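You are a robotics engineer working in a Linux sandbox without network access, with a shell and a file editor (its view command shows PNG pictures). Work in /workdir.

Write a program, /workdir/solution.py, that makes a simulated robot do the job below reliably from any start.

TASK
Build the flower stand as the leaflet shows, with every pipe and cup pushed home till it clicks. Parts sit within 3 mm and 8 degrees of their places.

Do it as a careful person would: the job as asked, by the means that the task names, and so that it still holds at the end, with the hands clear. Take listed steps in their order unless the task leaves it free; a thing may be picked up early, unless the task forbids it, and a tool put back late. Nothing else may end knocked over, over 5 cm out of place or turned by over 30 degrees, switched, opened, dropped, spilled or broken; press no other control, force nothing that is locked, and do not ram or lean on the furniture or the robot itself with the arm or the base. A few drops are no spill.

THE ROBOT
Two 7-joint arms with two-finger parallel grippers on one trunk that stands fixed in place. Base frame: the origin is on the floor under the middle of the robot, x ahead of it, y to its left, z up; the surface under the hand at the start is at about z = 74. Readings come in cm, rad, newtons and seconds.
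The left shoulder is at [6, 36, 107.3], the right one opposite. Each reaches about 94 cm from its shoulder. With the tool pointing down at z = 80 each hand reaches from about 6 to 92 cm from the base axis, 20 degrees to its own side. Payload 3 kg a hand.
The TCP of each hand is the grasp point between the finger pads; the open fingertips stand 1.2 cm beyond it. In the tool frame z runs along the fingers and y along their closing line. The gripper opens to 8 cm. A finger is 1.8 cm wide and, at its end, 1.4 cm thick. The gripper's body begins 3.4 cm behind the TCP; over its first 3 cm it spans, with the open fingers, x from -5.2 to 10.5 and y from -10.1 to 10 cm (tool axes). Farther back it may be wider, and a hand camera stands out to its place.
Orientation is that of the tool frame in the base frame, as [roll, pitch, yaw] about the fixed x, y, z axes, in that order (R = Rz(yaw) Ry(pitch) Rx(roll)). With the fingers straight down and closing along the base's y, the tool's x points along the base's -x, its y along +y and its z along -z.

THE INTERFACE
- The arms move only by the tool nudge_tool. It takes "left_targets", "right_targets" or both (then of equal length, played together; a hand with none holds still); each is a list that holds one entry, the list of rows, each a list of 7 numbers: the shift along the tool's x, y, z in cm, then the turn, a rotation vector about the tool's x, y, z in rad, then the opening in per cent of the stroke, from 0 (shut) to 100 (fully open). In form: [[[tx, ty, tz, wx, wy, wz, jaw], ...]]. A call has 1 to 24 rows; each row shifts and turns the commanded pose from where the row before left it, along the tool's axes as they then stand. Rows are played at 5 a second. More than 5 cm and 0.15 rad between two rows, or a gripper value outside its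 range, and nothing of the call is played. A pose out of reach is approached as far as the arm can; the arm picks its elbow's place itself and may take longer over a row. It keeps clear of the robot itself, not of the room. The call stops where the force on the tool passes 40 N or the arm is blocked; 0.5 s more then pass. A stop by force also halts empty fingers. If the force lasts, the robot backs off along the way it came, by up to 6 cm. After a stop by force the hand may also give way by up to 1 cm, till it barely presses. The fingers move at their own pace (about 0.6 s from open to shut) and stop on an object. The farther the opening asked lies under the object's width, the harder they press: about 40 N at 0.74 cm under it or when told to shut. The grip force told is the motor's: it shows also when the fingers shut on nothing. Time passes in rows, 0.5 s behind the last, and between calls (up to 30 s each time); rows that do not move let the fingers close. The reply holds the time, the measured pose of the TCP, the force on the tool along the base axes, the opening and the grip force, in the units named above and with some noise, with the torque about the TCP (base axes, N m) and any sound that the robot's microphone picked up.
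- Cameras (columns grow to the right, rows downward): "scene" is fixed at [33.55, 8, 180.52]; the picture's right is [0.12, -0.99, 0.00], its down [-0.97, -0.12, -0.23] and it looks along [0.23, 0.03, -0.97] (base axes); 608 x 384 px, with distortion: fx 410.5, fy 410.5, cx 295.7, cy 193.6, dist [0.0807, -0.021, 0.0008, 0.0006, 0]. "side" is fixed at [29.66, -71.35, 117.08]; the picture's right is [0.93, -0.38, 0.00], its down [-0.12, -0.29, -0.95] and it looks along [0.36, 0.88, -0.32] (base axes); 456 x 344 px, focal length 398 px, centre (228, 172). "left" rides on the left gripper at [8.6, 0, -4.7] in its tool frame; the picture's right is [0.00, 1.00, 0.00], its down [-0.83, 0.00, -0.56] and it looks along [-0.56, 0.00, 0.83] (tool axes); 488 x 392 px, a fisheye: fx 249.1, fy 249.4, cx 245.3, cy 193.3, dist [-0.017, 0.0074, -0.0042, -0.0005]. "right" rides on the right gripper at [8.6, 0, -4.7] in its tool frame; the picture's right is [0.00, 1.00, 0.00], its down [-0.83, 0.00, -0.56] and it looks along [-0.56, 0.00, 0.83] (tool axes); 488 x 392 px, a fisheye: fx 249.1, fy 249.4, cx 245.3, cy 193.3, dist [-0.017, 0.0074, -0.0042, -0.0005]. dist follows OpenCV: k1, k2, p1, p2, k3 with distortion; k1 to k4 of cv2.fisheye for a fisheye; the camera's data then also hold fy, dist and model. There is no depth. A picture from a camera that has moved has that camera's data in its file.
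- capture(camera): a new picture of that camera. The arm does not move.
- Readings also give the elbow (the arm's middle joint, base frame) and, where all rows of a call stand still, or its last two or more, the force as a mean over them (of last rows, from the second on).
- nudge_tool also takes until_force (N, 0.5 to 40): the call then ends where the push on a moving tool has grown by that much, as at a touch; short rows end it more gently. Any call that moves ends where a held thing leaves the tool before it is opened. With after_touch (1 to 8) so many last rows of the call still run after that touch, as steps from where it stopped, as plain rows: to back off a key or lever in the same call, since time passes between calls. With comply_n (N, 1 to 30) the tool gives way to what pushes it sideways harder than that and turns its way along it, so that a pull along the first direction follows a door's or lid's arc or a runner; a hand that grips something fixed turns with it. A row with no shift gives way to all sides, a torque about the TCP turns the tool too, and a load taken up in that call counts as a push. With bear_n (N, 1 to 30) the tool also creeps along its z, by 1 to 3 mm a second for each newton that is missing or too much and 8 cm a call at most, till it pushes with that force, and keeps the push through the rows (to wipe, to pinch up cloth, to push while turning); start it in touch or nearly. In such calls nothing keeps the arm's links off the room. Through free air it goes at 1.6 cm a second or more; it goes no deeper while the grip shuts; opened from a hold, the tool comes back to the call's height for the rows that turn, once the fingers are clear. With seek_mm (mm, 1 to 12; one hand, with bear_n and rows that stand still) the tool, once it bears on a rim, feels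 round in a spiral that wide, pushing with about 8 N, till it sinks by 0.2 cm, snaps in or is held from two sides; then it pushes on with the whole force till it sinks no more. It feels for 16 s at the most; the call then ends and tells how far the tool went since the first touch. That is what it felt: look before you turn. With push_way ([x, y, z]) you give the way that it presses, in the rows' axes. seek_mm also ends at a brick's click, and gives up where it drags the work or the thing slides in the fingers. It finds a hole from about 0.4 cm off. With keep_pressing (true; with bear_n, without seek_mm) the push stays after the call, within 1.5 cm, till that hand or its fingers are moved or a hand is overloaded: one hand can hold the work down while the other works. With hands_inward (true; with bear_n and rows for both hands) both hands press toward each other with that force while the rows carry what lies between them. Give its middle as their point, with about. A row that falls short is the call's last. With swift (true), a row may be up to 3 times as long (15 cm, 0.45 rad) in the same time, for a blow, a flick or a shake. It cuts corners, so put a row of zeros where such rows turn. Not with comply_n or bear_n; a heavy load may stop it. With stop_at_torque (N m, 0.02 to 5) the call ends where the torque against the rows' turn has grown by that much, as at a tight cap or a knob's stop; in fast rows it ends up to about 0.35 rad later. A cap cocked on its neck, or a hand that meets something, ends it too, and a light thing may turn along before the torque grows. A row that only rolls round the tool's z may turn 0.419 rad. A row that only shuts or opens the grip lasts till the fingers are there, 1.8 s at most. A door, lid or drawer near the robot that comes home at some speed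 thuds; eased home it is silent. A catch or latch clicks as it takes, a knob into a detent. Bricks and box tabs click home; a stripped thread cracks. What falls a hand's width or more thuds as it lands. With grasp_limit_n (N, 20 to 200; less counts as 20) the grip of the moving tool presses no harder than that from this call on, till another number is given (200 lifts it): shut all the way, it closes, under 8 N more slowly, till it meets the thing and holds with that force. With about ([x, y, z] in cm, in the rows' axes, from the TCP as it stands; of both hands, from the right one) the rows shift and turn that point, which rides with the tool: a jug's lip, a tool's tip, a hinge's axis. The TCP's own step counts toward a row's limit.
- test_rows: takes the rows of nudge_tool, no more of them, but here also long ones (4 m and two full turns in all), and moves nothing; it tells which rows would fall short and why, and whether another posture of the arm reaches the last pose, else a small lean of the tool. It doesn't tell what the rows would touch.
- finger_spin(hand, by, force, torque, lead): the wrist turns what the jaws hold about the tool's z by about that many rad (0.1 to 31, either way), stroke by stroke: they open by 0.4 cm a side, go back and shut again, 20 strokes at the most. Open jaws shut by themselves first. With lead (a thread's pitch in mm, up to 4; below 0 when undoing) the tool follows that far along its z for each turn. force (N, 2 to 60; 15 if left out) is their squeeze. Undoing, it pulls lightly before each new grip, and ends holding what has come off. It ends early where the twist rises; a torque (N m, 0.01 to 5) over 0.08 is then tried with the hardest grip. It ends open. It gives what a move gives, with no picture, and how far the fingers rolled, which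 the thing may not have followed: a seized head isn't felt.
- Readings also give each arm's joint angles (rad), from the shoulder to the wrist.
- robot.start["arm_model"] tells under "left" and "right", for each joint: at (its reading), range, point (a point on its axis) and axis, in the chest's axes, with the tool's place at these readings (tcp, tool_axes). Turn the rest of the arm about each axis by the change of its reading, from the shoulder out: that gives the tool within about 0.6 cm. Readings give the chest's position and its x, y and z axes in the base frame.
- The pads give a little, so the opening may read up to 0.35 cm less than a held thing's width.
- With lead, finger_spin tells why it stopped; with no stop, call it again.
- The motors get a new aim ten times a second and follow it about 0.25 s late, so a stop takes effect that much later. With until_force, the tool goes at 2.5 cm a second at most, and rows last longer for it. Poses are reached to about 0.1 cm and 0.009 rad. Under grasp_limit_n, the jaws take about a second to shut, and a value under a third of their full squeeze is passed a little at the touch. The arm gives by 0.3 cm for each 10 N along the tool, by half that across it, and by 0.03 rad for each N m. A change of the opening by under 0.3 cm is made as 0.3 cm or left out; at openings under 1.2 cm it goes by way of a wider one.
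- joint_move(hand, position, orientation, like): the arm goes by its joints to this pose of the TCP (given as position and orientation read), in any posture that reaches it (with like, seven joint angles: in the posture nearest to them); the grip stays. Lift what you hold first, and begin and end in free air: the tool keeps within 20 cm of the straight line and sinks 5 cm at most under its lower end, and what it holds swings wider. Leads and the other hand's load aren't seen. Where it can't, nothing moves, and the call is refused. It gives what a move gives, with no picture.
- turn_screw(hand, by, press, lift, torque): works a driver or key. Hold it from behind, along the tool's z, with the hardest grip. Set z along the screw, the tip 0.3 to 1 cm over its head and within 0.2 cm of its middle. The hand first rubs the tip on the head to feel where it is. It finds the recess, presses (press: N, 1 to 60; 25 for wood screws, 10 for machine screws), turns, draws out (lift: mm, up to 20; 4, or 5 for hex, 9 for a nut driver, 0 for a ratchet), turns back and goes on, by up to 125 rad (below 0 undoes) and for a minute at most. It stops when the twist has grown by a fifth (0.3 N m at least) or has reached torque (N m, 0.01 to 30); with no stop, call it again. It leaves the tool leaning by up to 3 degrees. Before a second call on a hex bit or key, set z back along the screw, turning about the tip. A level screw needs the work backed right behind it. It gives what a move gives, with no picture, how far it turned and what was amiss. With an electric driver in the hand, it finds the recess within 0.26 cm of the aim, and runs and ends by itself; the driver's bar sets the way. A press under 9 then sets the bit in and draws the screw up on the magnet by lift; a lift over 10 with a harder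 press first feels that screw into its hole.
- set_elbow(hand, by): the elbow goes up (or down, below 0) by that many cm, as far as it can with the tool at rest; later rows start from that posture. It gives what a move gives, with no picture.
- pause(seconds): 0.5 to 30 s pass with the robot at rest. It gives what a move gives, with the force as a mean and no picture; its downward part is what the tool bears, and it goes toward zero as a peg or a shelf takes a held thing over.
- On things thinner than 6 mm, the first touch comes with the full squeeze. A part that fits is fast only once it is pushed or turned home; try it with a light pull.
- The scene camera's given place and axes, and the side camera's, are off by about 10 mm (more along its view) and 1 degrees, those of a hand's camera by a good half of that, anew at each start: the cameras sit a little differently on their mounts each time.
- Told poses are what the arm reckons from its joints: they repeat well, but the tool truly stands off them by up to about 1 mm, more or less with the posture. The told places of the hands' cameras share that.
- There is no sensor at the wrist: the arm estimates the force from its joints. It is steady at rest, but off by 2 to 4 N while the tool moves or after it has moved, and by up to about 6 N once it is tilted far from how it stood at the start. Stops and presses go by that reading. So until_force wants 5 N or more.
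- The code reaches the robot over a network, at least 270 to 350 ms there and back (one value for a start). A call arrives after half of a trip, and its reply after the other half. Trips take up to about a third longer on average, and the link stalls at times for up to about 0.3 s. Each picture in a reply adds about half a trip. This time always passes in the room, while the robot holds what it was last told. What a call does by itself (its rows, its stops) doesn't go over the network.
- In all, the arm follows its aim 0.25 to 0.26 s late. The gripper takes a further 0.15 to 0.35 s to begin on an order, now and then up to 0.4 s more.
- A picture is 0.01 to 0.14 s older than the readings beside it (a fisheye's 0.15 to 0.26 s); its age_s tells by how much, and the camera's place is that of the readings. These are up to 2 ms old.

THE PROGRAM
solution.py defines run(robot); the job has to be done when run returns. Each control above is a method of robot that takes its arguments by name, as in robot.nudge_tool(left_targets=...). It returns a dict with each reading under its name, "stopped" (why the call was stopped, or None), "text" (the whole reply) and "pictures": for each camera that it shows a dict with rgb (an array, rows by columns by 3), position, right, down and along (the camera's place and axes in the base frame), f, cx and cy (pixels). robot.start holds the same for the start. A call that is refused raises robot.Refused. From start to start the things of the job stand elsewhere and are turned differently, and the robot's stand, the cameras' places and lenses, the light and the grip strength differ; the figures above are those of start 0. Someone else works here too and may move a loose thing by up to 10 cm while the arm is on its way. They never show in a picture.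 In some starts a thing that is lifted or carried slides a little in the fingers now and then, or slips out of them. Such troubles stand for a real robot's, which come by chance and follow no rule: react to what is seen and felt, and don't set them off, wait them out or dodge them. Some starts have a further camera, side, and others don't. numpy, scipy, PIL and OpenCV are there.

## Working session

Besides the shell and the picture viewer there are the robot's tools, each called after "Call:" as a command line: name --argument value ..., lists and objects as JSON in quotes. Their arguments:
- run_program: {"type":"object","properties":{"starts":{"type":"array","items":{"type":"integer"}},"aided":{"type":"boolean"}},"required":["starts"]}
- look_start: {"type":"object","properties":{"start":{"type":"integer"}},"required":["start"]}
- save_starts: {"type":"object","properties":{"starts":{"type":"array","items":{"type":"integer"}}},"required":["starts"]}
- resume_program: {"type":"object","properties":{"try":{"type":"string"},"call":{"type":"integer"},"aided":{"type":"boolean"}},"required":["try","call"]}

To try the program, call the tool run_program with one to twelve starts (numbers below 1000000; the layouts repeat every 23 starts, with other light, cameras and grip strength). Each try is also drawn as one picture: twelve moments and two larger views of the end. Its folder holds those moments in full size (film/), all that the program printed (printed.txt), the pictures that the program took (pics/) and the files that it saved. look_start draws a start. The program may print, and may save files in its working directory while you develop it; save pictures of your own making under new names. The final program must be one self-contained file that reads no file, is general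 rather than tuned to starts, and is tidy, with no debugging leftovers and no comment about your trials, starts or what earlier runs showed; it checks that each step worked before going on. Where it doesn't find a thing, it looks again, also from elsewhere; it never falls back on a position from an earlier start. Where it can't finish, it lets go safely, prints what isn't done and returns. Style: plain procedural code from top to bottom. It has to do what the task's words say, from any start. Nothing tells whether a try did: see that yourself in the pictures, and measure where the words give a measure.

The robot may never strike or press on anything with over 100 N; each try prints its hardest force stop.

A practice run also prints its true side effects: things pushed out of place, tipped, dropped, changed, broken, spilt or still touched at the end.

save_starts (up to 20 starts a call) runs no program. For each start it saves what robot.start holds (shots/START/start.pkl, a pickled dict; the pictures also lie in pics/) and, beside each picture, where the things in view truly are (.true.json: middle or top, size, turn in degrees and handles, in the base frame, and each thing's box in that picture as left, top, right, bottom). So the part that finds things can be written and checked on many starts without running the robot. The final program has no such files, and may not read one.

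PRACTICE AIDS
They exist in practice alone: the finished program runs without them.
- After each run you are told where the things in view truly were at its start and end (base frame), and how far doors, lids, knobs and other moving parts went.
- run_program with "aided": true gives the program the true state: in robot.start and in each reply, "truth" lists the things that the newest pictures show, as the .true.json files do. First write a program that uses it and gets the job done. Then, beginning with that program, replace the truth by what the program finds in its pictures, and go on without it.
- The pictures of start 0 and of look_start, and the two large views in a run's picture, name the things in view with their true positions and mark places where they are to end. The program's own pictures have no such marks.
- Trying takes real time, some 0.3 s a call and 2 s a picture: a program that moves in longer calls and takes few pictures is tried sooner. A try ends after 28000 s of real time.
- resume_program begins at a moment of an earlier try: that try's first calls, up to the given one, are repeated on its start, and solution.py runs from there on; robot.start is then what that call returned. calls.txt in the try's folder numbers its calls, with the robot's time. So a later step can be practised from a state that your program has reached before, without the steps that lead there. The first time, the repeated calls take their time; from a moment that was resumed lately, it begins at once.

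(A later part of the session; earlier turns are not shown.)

Call:
run_program --starts '[308,347,348,350,351,352,353,354,355,358,360,364]'

```text
start 308: the program ran to its end; ended at 989 s after 460 calls; force stops 0; side effects: none; picture: runs/023_start308/film.png
truly, at the start (base frame, cm): five-way pipe hub middle [43.8, -6.1, 77.7], turned -71.0 degrees; iron ring weight middle [60.3, 15.5, 75.9], turned -40.0 degrees; stand leg middle [44.0, 31.6, 76.6], turned 0.0 degrees; stand leg middle [50.2, 31.6, 76.6], turned 0.0 degrees; stand leg middle [56.4, 31.6, 76.6], turned 0.0 degrees; stand leg middle [62.6, 31.6, 76.6], turned 0.0 degrees; grey upright pipe middle [40.9, -36.1, 75.6], turned 21.0 degrees; pipe fork middle [66.0, -20.9, 78.9], turned -90.0 degrees; long thick riser middle [61.4, -35.6, 75.2], turned -95.0 degrees; short thin riser middle [51.3, -10.4, 75.9], turned 68.0 degrees; wide flower cup middle [60.6, -37.8, 76.6], turned -150.0 degrees; narrow flower cup middle [57.2, -9.7, 76.4], turned 81.0 degrees; notched wooden rest middle [53.3, 28.2, 75.6], turned -90.0 degrees; drilled wooden block middle [56.0, -22.0, 75.7], turned -90.0 degrees; red lead middle [66.7, -49.5, 74.3]; pipe work board middle [56.0, 5.0, 74.4], turned -90.0 degrees
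truly, at the end (base frame, cm): five-way pipe hub middle [54.9, 7.7, 77.7], turned -117.0 degrees; iron ring weight middle [54.9, 7.8, 79.1], turned 100.0 degrees; stand leg middle [61.8, 4.3, 76.6], turned -117.0 degrees; stand leg middle [51.4, 0.9, 76.6], turned 153.0 degrees; stand leg middle [48.0, 11.2, 76.6], turned 64.0 degrees; stand leg middle [58.3, 14.6, 76.6], turned -27.0 degrees; grey upright pipe middle [54.9, 7.7, 83.4], turned -109.0 degrees; pipe fork middle [54.8, 7.8, 90.3], turned -26.0 degrees; long thick riser middle [49.9, 10.2, 97.4], turned 77.0 degrees; short thin riser middle [59.8, 5.3, 95.8], turned 27.0 degrees; wide flower cup middle [49.9, 10.2, 103.1], turned 10.0 degrees; narrow flower cup middle [59.8, 5.3, 99.9], turned -131.0 degrees; red lead middle [66.7, -49.5, 74.3]; white lead middle [66.7, -64.5, 74.3]; notched wooden rest middle [53.4, 28.2, 75.6], turned -90.0 degrees
Putting the ring aside.
Putting the wide cup aside.
Putting the narrow cup aside.
Pushing the short riser into the open.
The flower stand is built.

start 347: the program ran to its end; ended at 894 s after 420 calls; force stops 0; side effects: none; picture: runs/023_start347/film.png
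truly, at the start (base frame, cm): five-way pipe hub middle [62.0, 4.6, 77.7], turned 8.0 degrees; iron ring weight middle [92.6, 36.7, 75.9], turned 1.0 degrees; stand leg middle [64.0, 31.6, 76.6], turned 0.0 degrees; stand leg middle [70.2, 31.6, 76.6], turned 0.0 degrees; stand leg middle [76.4, 31.6, 76.6], turned 0.0 degrees; stand leg middle [82.6, 31.6, 76.6], turned 0.0 degrees; grey upright pipe middle [65.6, 16.5, 76.1], turned 26.0 degrees; pipe fork middle [83.7, 2.4, 76.3], turned -94.0 degrees; long thick riser middle [63.5, -7.8, 76.1], turned 7.0 degrees; short thin riser middle [60.3, -27.0, 75.9], turned -155.0 degrees; wide flower cup middle [76.0, -17.0, 77.5], turned -90.0 degrees; narrow flower cup middle [74.3, -8.7, 76.4], turned 66.0 degrees; notched wooden rest middle [73.3, 28.2, 75.6], turned -90.0 degrees; pipe work board middle [76.0, 5.0, 74.4], turned -90.0 degrees; drilled wooden block middle [76.0, -22.0, 75.7], turned -90.0 degrees
truly, at the end (base frame, cm): five-way pipe hub middle [75.7, 7.3, 77.7], turned -105.0 degrees; iron ring weight middle [75.7, 7.3, 79.1], turned 6.0 degrees; stand leg middle [83.1, 5.3, 76.6], turned -105.0 degrees; stand leg middle [73.6, -0.1, 76.6], turned 165.0 degrees; stand leg middle [68.2, 9.4, 76.6], turned 75.0 degrees; stand leg middle [77.7, 14.8, 76.6], turned -15.0 degrees; grey upright pipe middle [75.7, 7.3, 83.4], turned 116.0 degrees; pipe fork middle [75.8, 7.3, 90.3], turned 164.0 degrees; long thick riser middle [81.0, 5.8, 97.4], turned 84.0 degrees; short thin riser middle [70.4, 8.8, 95.8], turned -174.0 degrees; wide flower cup middle [81.0, 5.8, 103.1], turned 175.0 degrees; narrow flower cup middle [70.4, 8.8, 99.9], turned 142.0 degrees
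Putting the narrow cup aside.
Putting the upright aside.
Putting the fork aside.
Putting the short riser aside.
The flower stand is built.

start 348: the program ran to its end; ended at 852 s after 396 calls; force stops 0; side effects: none; picture: runs/023_start348/film.png
truly, at the start (base frame, cm): five-way pipe hub middle [61.7, 4.0, 77.7], turned 102.0 degrees; iron ring weight middle [77.8, 18.2, 75.9], turned -89.0 degrees; stand leg middle [59.0, 36.6, 76.6], turned 0.0 degrees; stand leg middle [65.2, 36.6, 76.6], turned 0.0 degrees; stand leg middle [71.4, 36.6, 76.6], turned 0.0 degrees; stand leg middle [77.6, 36.6, 76.6], turned 0.0 degrees; grey upright pipe middle [52.4, -25.5, 75.7], turned 131.0 degrees; pipe fork middle [90.4, -22.4, 75.6], turned -117.0 degrees; long thick riser middle [61.0, -36.8, 75.2], turned -156.0 degrees; short thin riser middle [74.8, -30.3, 75.0], turned -80.0 degrees; wide flower cup middle [54.3, -15.4, 77.5], turned 125.0 degrees; narrow flower cup middle [72.9, 0.9, 76.4], turned 50.0 degrees; drilled wooden block middle [71.0, -17.0, 75.7], turned -90.0 degrees; notched wooden rest middle [68.3, 33.2, 75.6], turned -90.0 degrees; pipe work board middle [71.0, 10.0, 74.4], turned -90.0 degrees; red lead middle [81.7, -44.5, 74.3]
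truly, at the end (base frame, cm): five-way pipe hub middle [70.9, 10.1, 77.7], turned 0.0 degrees; iron ring weight middle [70.8, 10.1, 79.1], turned 31.0 degrees; stand leg middle [78.6, 10.1, 76.6], turned -90.0 degrees; stand leg middle [70.9, 2.4, 76.6], turned -180.0 degrees; stand leg middle [63.2, 10.1, 76.6], turned 90.0 degrees; stand leg middle [70.9, 17.8, 76.6], turned 0.0 degrees; grey upright pipe middle [70.9, 10.1, 83.4], turned 179.0 degrees; pipe fork middle [71.0, 10.1, 90.3], turned 180.0 degrees; long thick riser middle [76.4, 10.0, 97.4], turned -176.0 degrees; short thin riser middle [65.4, 10.1, 95.8], turned -142.0 degrees; wide flower cup middle [76.4, 10.0, 103.1], turned 170.0 degrees; narrow flower cup middle [65.4, 10.1, 99.9], turned 120.0 degrees; notched wooden rest middle [68.3, 33.2, 75.6], turned -90.0 degrees
Putting the narrow cup aside.
Putting the ring aside.
The flower stand is built.

start 350: the program ran to its end; ended at 1013 s after 515 calls; force stops 0; side effects: none; picture: runs/023_start350/film.png
truly, at the start (base frame, cm): five-way pipe hub middle [58.1, 8.5, 77.7], turned -94.0 degrees; iron ring weight middle [84.9, 21.8, 75.0], turned -150.0 degrees; stand leg middle [49.0, 21.6, 76.6], turned 0.0 degrees; stand leg middle [55.2, 21.6, 76.6], turned 0.0 degrees; stand leg middle [61.4, 21.6, 76.6], turned 0.0 degrees; stand leg middle [67.6, 21.6, 76.6], turned 0.0 degrees; grey upright pipe middle [53.8, -0.5, 76.1], turned -177.0 degrees; pipe fork middle [65.2, -16.0, 76.3], turned 1.0 degrees; long thick riser middle [51.0, -17.0, 76.1], turned 10.0 degrees; short thin riser middle [60.3, -11.2, 75.9], turned -103.0 degrees; wide flower cup middle [49.6, -49.2, 76.6], turned -48.0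 degrees; narrow flower cup middle [42.6, -38.9, 75.8], turned -95.0 degrees; drilled wooden block middle [61.0, -32.0, 75.7], turned -90.0 degrees; notched wooden rest middle [58.3, 18.2, 75.6], turned -90.0 degrees; pipe work board middle [61.0, -5.0, 74.4], turned -90.0 degrees; flower stand leaflet middle [92.2, -5.9, 87.3], turned -87.0 degrees
truly, at the end (base frame, cm): five-way pipe hub middle [67.6, -4.3, 77.7], turned -174.0 degrees; iron ring weight middle [67.6, -4.3, 79.1], turned 142.0 degrees; stand leg middle [75.3, -3.5, 76.6], turned -84.0 degrees; stand leg middle [68.5, -12.0, 76.6], turned -174.0 degrees; stand leg middle [60.0, -5.1, 76.6], turned 96.0 degrees; stand leg middle [66.8, 3.4, 76.6], turned 6.0 degrees; grey upright pipe middle [67.6, -4.3, 83.4], turned 33.0 degrees; pipe fork middle [67.7, -4.3, 90.3], turned -174.0 degrees; long thick riser middle [73.1, -3.7, 97.4], turned -124.0 degrees; short thin riser middle [62.2, -4.8, 95.8], turned -114.0 degrees; wide flower cup middle [73.1, -3.7, 103.1], turned -73.0 degrees; narrow flower cup middle [62.2, -4.8, 99.9], turned 35.0 degrees; drilled wooden block middle [61.0, -32.0, 75.7], turned -90.0 degrees; red lead middle [71.7, -59.5, 74.3]
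Putting the upright aside.
Putting the fork aside.
Putting the short riser aside.
Setback: the right arm stopped in row 5 (right hand): the held thing left the tool; the commanded pose is now the measured one.
Setback: the stand is not where it was.
The flower stand is built.

start 351: the program ran to its end; ended at 838 s after 389 calls; force stops 0; side effects: none; picture: runs/023_start351/film.png
truly, at the start (base frame, cm): five-way pipe hub middle [54.6, 15.2, 77.7], turned -79.0 degrees; iron ring weight middle [79.5, 25.0, 75.9], turned 90.0 degrees; stand leg middle [54.0, 26.6, 76.6], turned 0.0 degrees; stand leg middle [60.2, 26.6, 76.6], turned 0.0 degrees; stand leg middle [66.4, 26.6, 76.6], turned 0.0 degrees; stand leg middle [72.6, 26.6, 76.6], turned 0.0 degrees; grey upright pipe middle [48.1, -3.7, 75.8], turned -124.0 degrees; pipe fork middle [83.1, -30.9, 76.3], turned -93.0 degrees; long thick riser middle [51.5, -23.6, 76.1], turned -17.0 degrees; short thin riser middle [63.0, -39.7, 75.0], turned -103.0 degrees; wide flower cup middle [67.3, 2.7, 77.5], turned 117.0 degrees; narrow flower cup middle [67.7, -15.2, 76.4], turned -126.0 degrees; notched wooden rest middle [63.3, 23.2, 75.6], turned -90.0 degrees; drilled wooden block middle [66.0, -27.0, 75.7], turned -90.0 degrees; pipe work board middle [66.0, 0.0, 74.4], turned -90.0 degrees
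truly, at the end (base frame, cm): five-way pipe hub middle [70.3, 4.4, 77.7], turned 152.0 degrees; iron ring weight middle [70.4, 4.5, 79.1], turned 60.0 degrees; stand leg middle [77.1, 0.8, 76.6], turned -117.0 degrees; stand leg middle [66.7, -2.4, 76.6], turned 152.0 degrees; stand leg middle [63.5, 8.1, 76.6], turned 62.0 degrees; stand leg middle [73.9, 11.3, 76.6], turned -28.0 degrees; grey upright pipe middle [70.3, 4.4, 83.4], turned -165.0 degrees; pipe fork middle [70.4, 4.4, 90.3], turned 152.0 degrees; long thick riser middle [75.2, 1.8, 97.4], turned -171.0 degrees; short thin riser middle [65.5, 7.1, 95.8], turned -130.0 degrees; wide flower cup middle [75.2, 1.8, 103.1], turned -36.0 degrees; narrow flower cup middle [65.5, 7.1, 99.9], turned 120.0 degrees
Putting the wide cup aside.
Putting the long riser aside.
Putting the short riser aside.
The flower stand is built.

start 352: the program ran to its end; ended at 800 s after 378 calls; force stops 0; side effects: none; picture: runs/023_start352/film.png
truly, at the start (base frame, cm): five-way pipe hub middle [55.3, -8.0, 77.7], turned -90.0 degrees; iron ring weight middle [71.9, 8.6, 75.9], turned 83.0 degrees; stand leg middle [49.0, 26.6, 76.6], turned 0.0 degrees; stand leg middle [55.2, 26.6, 76.6], turned 0.0 degrees; stand leg middle [61.4, 26.6, 76.6], turned 0.0 degrees; stand leg middle [67.6, 26.6, 76.6], turned 0.0 degrees; grey upright pipe middle [62.5, -7.2, 76.1], turned -13.0 degrees; pipe fork middle [79.4, -29.7, 75.8], turned -84.0 degrees; long thick riser middle [47.4, -38.4, 75.8], turned -15.0 degrees; short thin riser middle [47.5, -3.0, 75.9], turned -124.0 degrees; wide flower cup middle [61.9, -43.4, 76.6], turned 102.0 degrees; narrow flower cup middle [45.6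, -15.5, 76.4], turned -17.0 degrees; drilled wooden block middle [61.0, -27.0, 75.7], turned -90.0 degrees; notched wooden rest middle [58.3, 23.2, 75.6], turned -90.0 degrees; pipe work board middle [61.0, 0.0, 74.4], turned -90.0 degrees
truly, at the end (base frame, cm): five-way pipe hub middle [63.3, 1.0, 77.7], turned -178.0 degrees; iron ring weight middle [63.4, 1.0, 79.1], turned 97.0 degrees; stand leg middle [71.1, 1.2, 76.6], turned -88.0 degrees; stand leg middle [63.6, -6.7, 76.6], turned -178.0 degrees; stand leg middle [55.6, 0.8, 76.6], turned 92.0 degrees; stand leg middle [63.1, 8.7, 76.6], turned 2.0 degrees; grey upright pipe middle [63.3, 1.0, 83.4], turned -23.0 degrees; pipe fork middle [63.5, 1.0, 90.3], turned -179.0 degrees; long thick riser middle [68.9, 1.1, 97.4], turned -84.0 degrees; short thin riser middle [57.9, 0.9, 95.8], turned -153.0 degrees; wide flower cup middle [68.9, 1.1, 103.1], turned -179.0 degrees; narrow flower cup middle [57.9, 0.9, 99.9], turned 21.0 degrees; red lead middle [71.7, -54.5, 74.3]; white lead middle [71.7, -69.5, 74.3]
Putting the upright aside.
Putting the ring aside.
The flower stand is built.

start 353: the program ran to its end; ended at 1102 s after 553 calls; force stops 0; side effects: none; picture: runs/023_start353/film.png
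truly, at the start (base frame, cm): five-way pipe hub middle [62.2, 7.8, 77.7], turned 16.0 degrees; iron ring weight middle [76.3, 16.9, 75.9], turned -149.0 degrees; stand leg middle [54.0, 31.6, 76.6], turned 0.0 degrees; stand leg middle [60.2, 31.6, 76.6], turned 0.0 degrees; stand leg middle [66.4, 31.6, 76.6], turned 0.0 degrees; stand leg middle [72.6, 31.6, 76.6], turned 0.0 degrees; grey upright pipe middle [70.9, -37.8, 75.2], turned -94.0 degrees; pipe fork middle [76.8, 0.1, 76.3], turned -43.0 degrees; long thick riser middle [53.8, -35.5, 75.7], turned 9.0 degrees; short thin riser middle [55.8, -8.0, 75.9], turned 135.0 degrees; wide flower cup middle [52.0, 6.9, 77.5], turned 84.0 degrees; narrow flower cup middle [59.8, -37.7, 75.5], turned 93.0 degrees; drilled wooden block middle [66.0, -22.0, 75.7], turned -90.0 degrees; notched wooden rest middle [63.3, 28.2, 75.6], turned -90.0 degrees; pipe work board middle [66.0, 5.0, 74.4], turned -90.0 degrees; red lead middle [76.7, -49.5, 74.3]
truly, at the end (base frame, cm): five-way pipe hub middle [68.2, 6.1, 77.7], turned -91.0 degrees; iron ring weight middle [68.2, 6.0, 79.1], turned 53.0 degrees; stand leg middle [75.9, 5.9, 76.6], turned -91.0 degrees; stand leg middle [68.1, -1.7, 76.6], turned 179.0 degrees; stand leg middle [60.5, 6.2, 76.6], turned 89.0 degrees; stand leg middle [68.3, 13.8, 76.6], turned -1.0 degrees; grey upright pipe middle [68.2, 6.1, 83.4], turned 142.0 degrees; pipe fork middle [68.3, 6.1, 90.3], turned 179.0 degrees; long thick riser middle [73.7, 6.0, 97.4], turned -86.0 degrees; short thin riser middle [62.7, 6.2, 95.8], turned 54.0 degrees; wide flower cup middle [73.7, 6.0, 103.1], turned 75.0 degrees; narrow flower cup middle [62.7, 6.2, 99.9], turned 100.0 degrees
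Putting the wide cup aside.
Setback: the wide cup has moved.
Putting the wide cup aside.
Putting the fork aside.
Putting the ring aside.
Putting the short riser aside.
Setback: the left arm stopped in row 21 (left hand): the held thing left the tool; the commanded pose is now the measured one.
Setback: the left arm stopped in row 6 (left hand): the held thing left the tool; the commanded pose is now the measured one.
The flower stand is built.

start 354: the program ran to its end; ended at 1838 s after 1056 calls; force stops 0; side effects: none; picture: runs/023_start354/film.png
truly, at the start (base frame, cm): five-way pipe hub middle [43.8, -6.1, 77.7], turned -71.0 degrees; iron ring weight middle [60.3, 15.5, 75.9], turned -40.0 degrees; stand leg middle [44.0, 31.6, 76.6], turned 0.0 degrees; stand leg middle [50.2, 31.6, 76.6], turned 0.0 degrees; stand leg middle [56.4, 31.6, 76.6], turned 0.0 degrees; stand leg middle [62.6, 31.6, 76.6], turned 0.0 degrees; grey upright pipe middle [40.9, -36.1, 75.6], turned 21.0 degrees; pipe fork middle [66.0, -20.9, 78.9], turned -90.0 degrees; long thick riser middle [61.3, -35.6, 75.2], turned -95.0 degrees; short thin riser middle [51.2, -10.5, 75.9], turned 68.0 degrees; wide flower cup middle [60.6, -37.8, 76.6], turned -150.0 degrees; narrow flower cup middle [57.2, -9.7, 76.4], turned 81.0 degrees; drilled wooden block middle [56.0, -22.0, 75.7], turned -90.0 degrees; notched wooden rest middle [53.3, 28.2, 75.6], turned -90.0 degrees; red lead middle [66.7, -49.5, 74.3]; pipe work board middle [56.0, 5.0, 74.4], turned -90.0 degrees
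truly, at the end (base frame, cm): five-way pipe hub middle [53.8, 8.3, 77.7], turned -118.0 degrees; iron ring weight middle [53.8, 8.3, 79.1], turned 102.0 degrees; stand leg middle [60.6, 4.7, 76.6], turned -118.0 degrees; stand leg middle [50.2, 1.5, 76.6], turned 152.0 degrees; stand leg middle [47.0, 12.0, 76.6], turned 62.0 degrees; stand leg middle [57.5, 15.1, 76.6], turned -28.0 degrees; grey upright pipe middle [53.8, 8.3, 83.4], turned 170.0 degrees; pipe fork middle [53.7, 8.4, 90.3], turned -29.0 degrees; long thick riser middle [49.0, 11.0, 97.4], turned 99.0 degrees; short thin riser middle [58.7, 5.7, 95.8], turned 87.0 degrees; wide flower cup middle [49.0, 11.0, 103.1], turned 24.0 degrees; narrow flower cup middle [71.1, -4.2, 76.4], turned 150.0 degrees; red lead middle [66.7, -49.5, 74.3]; white lead middle [66.7, -64.5, 74.3]; notched wooden rest middle [53.4, 28.2, 75.6], turned -90.0 degrees
I do not see the long riser.
Putting the ring aside.
Setback: the long riser is not in sight.
I do not see the long riser.
Putting the wide cup aside.
Setback: the long riser is not in sight.
Putting the long riser aside.
Putting the narrow cup aside.
Putting the wide cup aside.
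Pushing the short riser into the open.
Putting the short riser aside.
Setback: the short riser has moved.
Pushing the short riser into the open.
Setback: the right arm stopped in row 10 (right hand): the arm was blocked (forearm on something outside); the commanded pose is now the measured one.
Setback: the right arm stopped in row 10 (right hand): the arm was blocked (forearm on something outside); the commanded pose is now the measured one.
Setback: the right arm stopped in row 11 (right hand): the arm was blocked (forearm on something outside); the commanded pose is now the measured one.
Setback: the right arm stopped in row 10 (right hand): the arm was blocked (forearm on something outside); the commanded pose is now the measured one.
Setback: the right arm stopped in row 10 (right hand): the arm was blocked (forearm on something outside); the commanded pose is now the measured one.
Setback: the right arm stopped in row 9 (right hand): the arm was blocked (forearm on something outside); the commanded pose is now the measured one.
Setback: the right arm stopped in row 10 (right hand): the arm was blocked (forearm on something outside); the commanded pose is now the measured one.
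Setback: the right arm stopped in row 10 (right hand): the arm was blocked (forearm on something outside); the commanded pose is now the measured one.
Setback: the right arm stopped in row 9 (right hand): the arm was blocked (forearm on something outside); the commanded pose is now the measured one.
Setback: the right arm stopped in row 10 (right hand): the arm was blocked (forearm on something outside); the commanded pose is now the measured one.
Not done: narrow cup.

start 355: the program ran to its end; ended at 866 s after 410 calls; force stops 0; side effects: none; picture: runs/023_start355/film.png
truly, at the start (base frame, cm): five-way pipe hub middle [46.6, 23.7, 77.7], turned 92.0 degrees; iron ring weight middle [74.1, 9.7, 75.9], turned 157.0 degrees; stand leg middle [49.0, 36.6, 76.6], turned 0.0 degrees; stand leg middle [55.2, 36.6, 76.6], turned 0.0 degrees; stand leg middle [61.4, 36.6, 76.6], turned 0.0 degrees; stand leg middle [67.6, 36.6, 76.6], turned 0.0 degrees; grey upright pipe middle [61.3, 16.8, 76.1], turned -33.0 degrees; pipe fork middle [79.1, -17.6, 75.9], turned -99.0 degrees; long thick riser middle [52.6, -2.5, 76.1], turned -78.0 degrees; short thin riser middle [41.3, -22.6, 75.5], turned 129.0 degrees; wide flower cup middle [61.5, -2.6, 77.5], turned 8.0 degrees; narrow flower cup middle [66.9, -32.1, 75.5], turned 146.0 degrees; notched wooden rest middle [58.3, 33.2, 75.6], turned -90.0 degrees; drilled wooden block middle [61.0, -17.0, 75.7], turned -90.0 degrees; pipe work board middle [61.0, 10.0, 74.4], turned -90.0 degrees
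truly, at the end (base frame, cm): five-way pipe hub middle [63.3, 12.8, 77.7], turned 0.0 degrees; iron ring weight middle [63.3, 12.9, 79.1], turned -144.0 degrees; stand leg middle [63.3, 5.1, 76.6], turned 180.0 degrees; stand leg middle [71.0, 12.8, 76.6], turned -90.0 degrees; stand leg middle [55.6, 12.9, 76.6], turned 90.0 degrees; stand leg middle [63.3, 20.5, 76.6], turned 0.0 degrees; grey upright pipe middle [63.3, 12.8, 83.4], turned -48.0 degrees; pipe fork middle [63.4, 12.8, 90.3], turned 180.0 degrees; long thick riser middle [68.8, 12.8, 97.4], turned 49.0 degrees; short thin riser middle [57.8, 12.8, 95.8], turned -171.0 degrees; wide flower cup middle [68.8, 12.8, 103.1], turned -140.0 degrees; narrow flower cup middle [57.8, 12.8, 99.9], turned -167.0 degrees; notched wooden rest middle [58.3, 33.2, 75.6], turned -90.0 degrees; white lead middle [71.7, -59.5, 74.3]; red lead middle [71.7, -44.5, 74.3]
Putting the wide cup aside.
Putting the upright aside.
Putting the ring aside.
The flower stand is built.

start 358: the program ran to its end; ended at 1125 s after 575 calls; force stops 0; side effects: none; picture: runs/023_start358/film.png
truly, at the start (base frame, cm): five-way pipe hub middle [65.0, 2.2, 77.7], turned 120.0 degrees; iron ring weight middle [78.6, -0.5, 75.9], turned 0.0 degrees; stand leg middle [54.0, 16.6, 76.6], turned 0.0 degrees; stand leg middle [60.2, 16.6, 76.6], turned 0.0 degrees; stand leg middle [66.4, 16.6, 76.6], turned 0.0 degrees; stand leg middle [72.6, 16.6, 76.6], turned 0.0 degrees; grey upright pipe middle [57.1, -7.6, 76.1], turned -3.0 degrees; pipe fork middle [84.2, -34.4, 76.2], turned 36.0 degrees; long thick riser middle [63.2, -17.1, 76.1], turned -34.0 degrees; short thin riser middle [46.7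, -28.0, 75.0], turned -170.0 degrees; wide flower cup middle [55.1, -20.3, 77.5], turned -66.0 degrees; narrow flower cup middle [48.1, -35.4, 76.0], turned -88.0 degrees; drilled wooden block middle [66.0, -37.0, 75.7], turned -90.0 degrees; pipe work board middle [66.0, -10.0, 74.4], turned -90.0 degrees; notched wooden rest middle [63.3, 13.2, 75.6], turned -90.0 degrees
truly, at the end (base frame, cm): five-way pipe hub middle [62.3, -9.9, 77.7], turned -2.0 degrees; iron ring weight middle [62.3, -10.0, 79.1], turned -7.0 degrees; stand leg middle [62.0, -17.6, 76.6], turned 178.0 degrees; stand leg middle [70.0, -10.1, 76.6], turned -91.0 degrees; stand leg middle [54.5, -9.7, 76.6], turned 88.0 degrees; stand leg middle [62.5, -2.2, 76.6], turned -2.0 degrees; grey upright pipe middle [62.3, -9.9, 83.4], turned 86.0 degrees; pipe fork middle [62.4, -9.9, 90.3], turned 178.0 degrees; long thick riser middle [67.8, -10.1, 97.4], turned 153.0 degrees; short thin riser middle [56.8, -9.7, 95.8], turned 60.0 degrees; wide flower cup middle [67.8, -10.1, 103.1], turned 114.0 degrees; narrow flower cup middle [56.8, -9.8, 99.9], turned 30.0 degrees; drilled wooden block middle [66.0, -37.0, 75.7], turned -90.0 degrees
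Putting the wide cup aside.
Putting the long riser aside.
Putting the upright aside.
Setback: the right arm stopped in row 6 (right hand): the held thing left the tool; the commanded pose is now the measured one.
Putting the upright aside.
Putting the fork aside.
Pushing the fork into the open.
Setback: the left arm stopped in row 5 (left hand): the held thing left the tool; the commanded pose is now the measured one.
Putting the short riser aside.
The flower stand is built.

start 360: the program ran to its end; ended at 819 s after 399 calls; force stops 0; side effects: none; picture: runs/023_start360/film.png
truly, at the start (base frame, cm): five-way pipe hub middle [65.8, -8.0, 77.7], turned -130.0 degrees; iron ring weight middle [82.1, -3.8, 75.9], turned -146.0 degrees; stand leg middle [59.0, 16.6, 76.6], turned 0.0 degrees; stand leg middle [65.2, 16.6, 76.6], turned 0.0 degrees; stand leg middle [71.4, 16.6, 76.6], turned 0.0 degrees; stand leg middle [77.6, 16.6, 76.6], turned 0.0 degrees; grey upright pipe middle [59.7, -16.6, 76.1], turned 64.0 degrees; pipe fork middle [80.4, -26.2, 78.9], turned 103.0 degrees; long thick riser middle [58.3, -50.6, 75.7], turned -25.0 degrees; short thin riser middle [54.1, -18.5, 75.7], turned -71.0 degrees; wide flower cup middle [79.9, -51.5, 75.9], turned -180.0 degrees; narrow flower cup middle [68.1, -24.3, 76.4], turned 153.0 degrees; notched wooden rest middle [68.3, 13.2, 75.6], turned -90.0 degrees; drilled wooden block middle [71.0, -37.0, 75.7], turned -90.0 degrees; pipe work board middle [71.0, -10.0, 74.4], turned -90.0 degrees
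truly, at the end (base frame, cm): five-way pipe hub middle [72.8, -6.0, 77.7], turned 166.0 degrees; iron ring weight middle [72.8, -6.0, 79.1], turned 167.0 degrees; stand leg middle [70.9, -13.5, 76.6], turned 166.0 degrees; stand leg middle [80.3, -7.9, 76.6], turned -104.0 degrees; stand leg middle [65.3, -4.2, 76.6], turned 76.0 degrees; stand leg middle [74.6, 1.5, 76.6], turned -14.0 degrees; grey upright pipe middle [72.8, -6.0, 83.4], turned 159.0 degrees; pipe fork middle [72.9, -6.0, 90.3], turned 166.0 degrees; long thick riser middle [78.1, -7.3, 97.4], turned 172.0 degrees; short thin riser middle [67.4, -4.7, 95.8], turned 153.0 degrees; wide flower cup middle [78.1, -7.3, 103.1], turned -87.0 degrees; narrow flower cup middle [67.4, -4.7, 99.9], turned 157.0 degrees; drilled wooden block middle [71.0, -37.0, 75.7], turned -90.0 degrees
Putting the fork aside.
Putting the narrow cup aside.
Putting the ring aside.
The flower stand is built.

start 364: the program ran to its end; ended at 782 s after 364 calls; force stops 0; side effects: none; picture: runs/023_start364/film.png
truly, at the start (base frame, cm): five-way pipe hub middle [68.0, 2.8, 77.7], turned -4.0 degrees; iron ring weight middle [78.9, -0.2, 75.9], turned -22.0 degrees; stand leg middle [59.0, 31.6, 76.6], turned 0.0 degrees; stand leg middle [65.2, 31.6, 76.6], turned 0.0 degrees; stand leg middle [71.4, 31.6, 76.6], turned 0.0 degrees; stand leg middle [77.6, 31.6, 76.6], turned 0.0 degrees; grey upright pipe middle [54.9, -5.3, 76.1], turned -65.0 degrees; pipe fork middle [87.1, -26.9, 78.9], turned 44.0 degrees; long thick riser middle [65.0, -9.2, 76.1], turned -24.0 degrees; short thin riser middle [69.4, -35.6, 75.0], turned -79.0 degrees; wide flower cup middle [57.2, -24.0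, 77.5], turned -59.0 degrees; narrow flower cup middle [55.3, -13.2, 76.4], turned 165.0 degrees; notched wooden rest middle [68.3, 28.2, 75.6], turned -90.0 degrees; drilled wooden block middle [71.0, -22.0, 75.7], turned -90.0 degrees; pipe work board middle [71.0, 5.0, 74.4], turned -90.0 degrees
truly, at the end (base frame, cm): five-way pipe hub middle [71.1, 5.2, 77.7], turned -87.0 degrees; iron ring weight middle [71.1, 5.2, 79.1], turned 153.0 degrees; stand leg middle [78.8, 5.6, 76.6], turned -87.0 degrees; stand leg middle [71.5, -2.6, 76.6], turned -177.0 degrees; stand leg middle [63.4, 4.7, 76.6], turned 93.0 degrees; stand leg middle [70.7, 12.9, 76.6], turned 3.0 degrees; grey upright pipe middle [71.1, 5.2, 83.4], turned -97.0 degrees; pipe fork middle [71.1, 5.0, 90.3], turned 93.0 degrees; long thick riser middle [71.4, -0.4, 97.4], turned -85.0 degrees; short thin riser middle [70.8, 10.6, 95.8], turned 85.0 degrees; wide flower cup middle [71.4, -0.4, 103.1], turned -17.0 degrees; narrow flower cup middle [70.8, 10.6, 99.9], turned 89.0 degrees
Putting the ring aside.
The flower stand is built.
```

```bash
cd /workdir; cd runs/023_start354; ls film | tr '\n' ' '; awk '{printf "%s:%s:%s ", $1,$2,substr($4,1,3)}' calls.txt | tr ' ' '\n' | awk -F: '$2>1040 && $2<1260' | tr '\n' ' '
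```

```text
00_0s.png 01_48s.png 02_122s.png 03_206s.png 04_287s.png 05_447s.png 06_618s.png 07_892s.png 08_1042s.png 09_1290s.png 10_1511s.png 11_1838s.png 533:1040.2:tes 534:1042.3:nud 535:1042.7:cap 536:1043.3:tes 537:1046.4:nud 538:1046.8:cap 539:1047.5:tes 540:1049.5:nud 541:1049.9:cap 542:1050.6:tes 543:1052.8:nud 544:1053.2:cap 545:1060.6:tes 546:1064.1:nud 547:1064.5:cap 548:1066.8:nud 549:1072.4:nud 550:1073.8:nud 551:1075.1:nud 552:1078.2:nud 553:1080.2:nud 554:1081.1:tes 555:1086.8:nud 556:1088.6:nud 557:1089.1:tes 558:1093.4:nud 559:1093.8:cap 560:1094.4:tes 561:1096.8:nud 562:1097.2:cap 563:1097.8:tes 564:1099.9:nud 565:1100.3:cap 566:1100.9:tes 567:1103.1:nud 568:1103.5:cap 569:1104.2:tes 570:1106.3:nud 571:1106.7:cap 572:1107.3:tes 573:1109.6:nud 574:1110.0:cap 575:1110.6:tes 576:1113.3:nud 577:1113.7:tes 578:1115.6:nud 579:1116.0:cap 580:1116.6:tes 581:1118.9:nud 582:1119.3:cap 583:1120.0:tes 584:1122.2:nud 585:1122.6:cap 586:1123.2:tes 587:1125.6:nud 588:1125.9:cap 589:1126.5:tes 590:1128.6:nud 591:1129.0:cap 592:1129.6:tes 593:1131.9:nud 594:1132.2:cap 595:1137.2:tes 596:1143.0:nud 597:1144.2:nud 598:1144.7:cap 599:1149.0:nud 600:1149.3:cap 601:1150.9:nud 602:1152.5:nud 603:1154.6:nud 604:1155.5:tes 605:1160.7:nud 606:1161.1:cap 607:1164.5:nud 608:1164.8:cap 609:1166.9:nud 610:1169.8:nud 611:1171.8:nud 612:1175.1:nud 613:1176.8:nud 614:1178.8:nud 615:1181.8:tes 616:1185.8:nud 617:1186.2:cap 618:1190.6:nud 619:1191.0:cap 620:1193.9:nud 621:1196.0:nud 622:1196.9:tes 623:1200.3:nud 624:1200.7:cap 625:1204.3:nud 626:1204.6:cap 627:1206.9:nud 628:1209.8:nud 629:1211.8:nud 630:1214.8:nud 631:1216.5:nud 632:1218.5:nud 633:1219.4:tes 634:1224.2:nud 635:1224.7:tes 636:1230.0:nud 637:1230.3:cap 638:1233.7:nud 639:1235.0:nud 640:1237.1:nud 641:1237.9:tes 642:1241.9:nud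 643:1242.3:cap 644:1242.9:tes 645:1245.9:nud 646:1246.3:cap 647:1246.9:tes 648:1249.0:nud 649:1249.4:cap 650:1250.0:tes 651:1252.2:nud 652:1252.6:cap 653:1253.2:tes 654:1255.3:nud 655:1255.7:cap 656:1256.3:tes 657:1258.6:nud 658:1259.0:cap 659:1259.6:tes 
```

View /workdir/runs/023_start354/film.png

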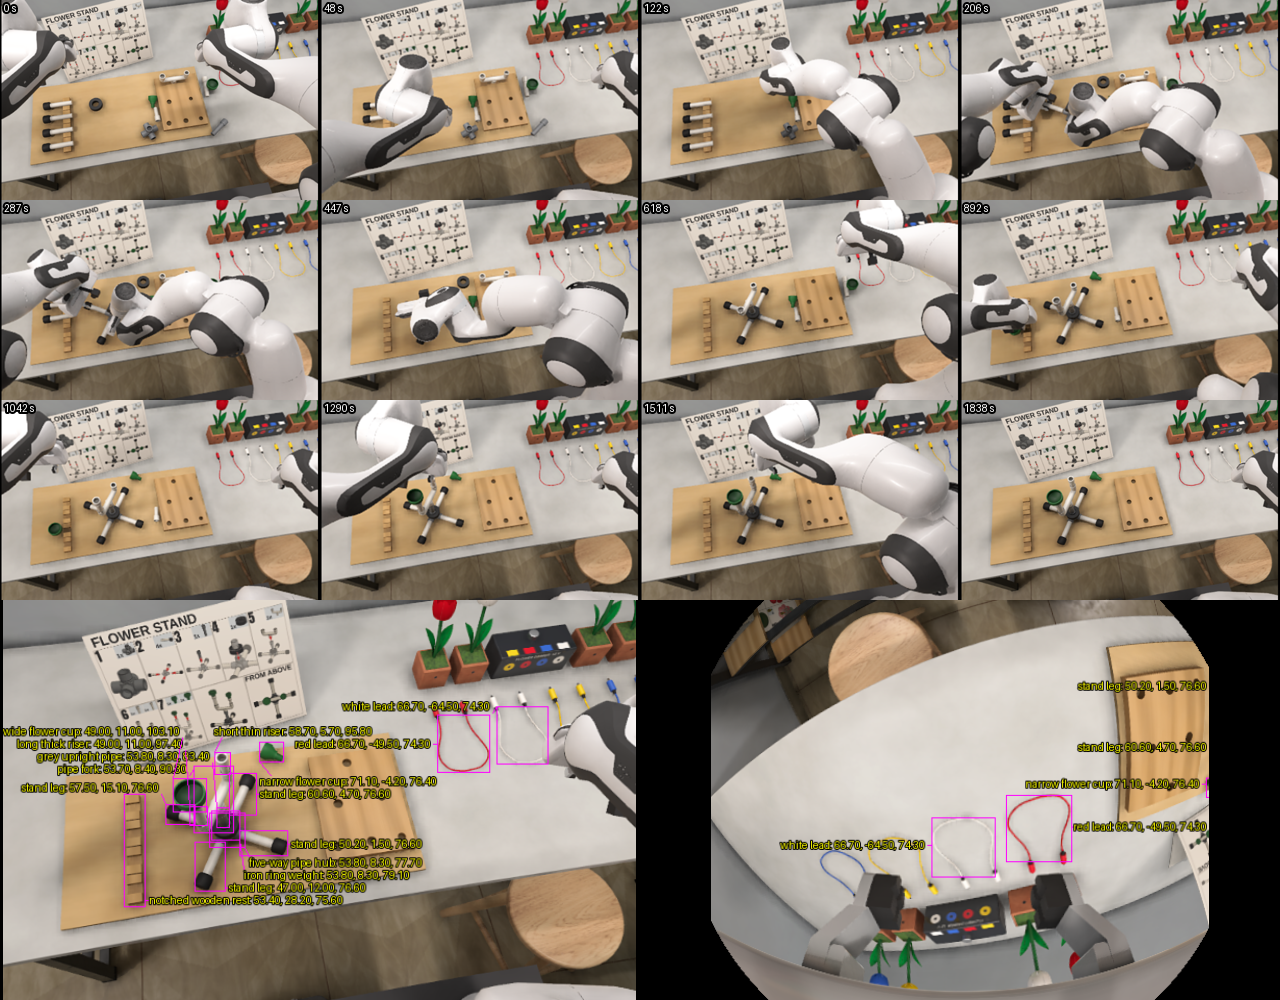

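```bash
cd /workdir; ls; ls dev tmp | head -100; wc -l dev/p*.py solution.py; cat runs/023_start354/printed.txt | tail -40
```

```text
dev
pics
runs
shots
solution.py
start0
tmp
dev:
base0.py
bench.py
build.sh
exp2_common.py
exp_common.py
lib.py
mock.py
mock2.py
mock3.py
mock4.py
mont.py
p1_geom.py
p2_shapes.py
p3_arm.py
p4_see.py
p5_find.py
p6_plan.py
p7_move.py
p8_job.py
reclose.py
t_ba.py
t_c.py
t_cal.py
t_col.py
t_det.py
t_f2.py
t_false.py
t_fing.py
t_fit.py
t_geo.py
t_gt.py
t_ik.py
t_mos.py
t_rank.py
t_shape.py
t_sift.py
t_z.py
tail.py

tmp:
a.png
a.py
a.txt
a1.py
a2.py
a3.py
a4.py
a5.py
a6.py
a7.py
a8.py
b.png
b.py
b.txt
b1.txt
b2.txt
c.py
cal.pkl
cases.pkl
det0.pkl
det1.pkl
det10.pkl
det11.pkl
det12.pkl
det13.pkl
det14.pkl
det15.pkl
det16.pkl
det17.pkl
det18.pkl
det19.pkl
det2.pkl
det20.pkl
det21.pkl
det22.pkl
det3.pkl
det4.pkl
det5.pkl
det6.pkl
det7.pkl
det8.pkl
det9.pkl
dev_v013
dev_v014
dev_v016
dev_v016b
dev_v017.py
dev_v019.py
dump.py
e.py
ev.py
ev0.py
ev1.py
ev2.py
ev3.py
final_try.py
final_v020.py
final_v022.py
final_v023.py
    78 dev/p1_geom.py
   183 dev/p2_shapes.py
    88 dev/p3_arm.py
   201 dev/p4_see.py
   349 dev/p5_find.py
   465 dev/p6_plan.py
   101 dev/p7_move.py
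   534 dev/p8_job.py
  1981 solution.py
  3980 total
I do not see the long riser.
Putting the ring aside.
Setback: the long riser is not in sight.
I do not see the long riser.
Putting the wide cup aside.
Setback: the long riser is not in sight.
Putting the long riser aside.
Putting the narrow cup aside.
Putting the wide cup aside.
Pushing the short riser into the open.
Putting the short riser aside.
Setback: the short riser has moved.
Pushing the short riser into the open.
Setback: the right arm stopped in row 10 (right hand): the arm was blocked (forearm on something outside); the commanded pose is now the measured one.
Setback: the right arm stopped in row 10 (right hand): the arm was blocked (forearm on something outside); the commanded pose is now the measured one.
Setback: the right arm stopped in row 11 (right hand): the arm was blocked (forearm on something outside); the commanded pose is now the measured one.
Setback: the right arm stopped in row 10 (right hand): the arm was blocked (forearm on something outside); the commanded pose is now the measured one.
Setback: the right arm stopped in row 10 (right hand): the arm was blocked (forearm on something outside); the commanded pose is now the measured one.
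Setback: the right arm stopped in row 9 (right hand): the arm was blocked (forearm on something outside); the commanded pose is now the measured one.
Setback: the right arm stopped in row 10 (right hand): the arm was blocked (forearm on something outside); the commanded pose is now the measured one.
Setback: the right arm stopped in row 10 (right hand): the arm was blocked (forearm on something outside); the commanded pose is now the measured one.
Setback: the right arm stopped in row 9 (right hand): the arm was blocked (forearm on something outside); the commanded pose is now the measured one.
Setback: the right arm stopped in row 10 (right hand): the arm was blocked (forearm on something outside); the commanded pose is now the measured one.
Not done: narrow cup.
```

```bash
cd /workdir; ls runs/023_start354/pics | tail -40; ls runs/023_start354/film
```

```text
932_right.json
932_right.png
935_right.json
935_right.png
938_right.json
938_right.png
941_right.json
941_right.png
944_right.json
944_right.png
948_right.json
948_right.png
953_left.json
953_left.png
956_left.json
956_left.png
959_left.json
959_left.png
962_left.json
962_left.png
965_left.json
965_left.png
968_left.json
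968_left.png
973_right.json
973_right.png
979_right.json
979_right.png
982_right.json
982_right.png
985_right.json
985_right.png
988_right.json
988_right.png
991_right.json
991_right.png
994_right.json
994_right.png
999_left.json
999_left.png
00_0s.png
01_48s.png
02_122s.png
03_206s.png
04_287s.png
05_447s.png
06_618s.png
07_892s.png
08_1042s.png
09_1290s.png
10_1511s.png
11_1838s.png
```

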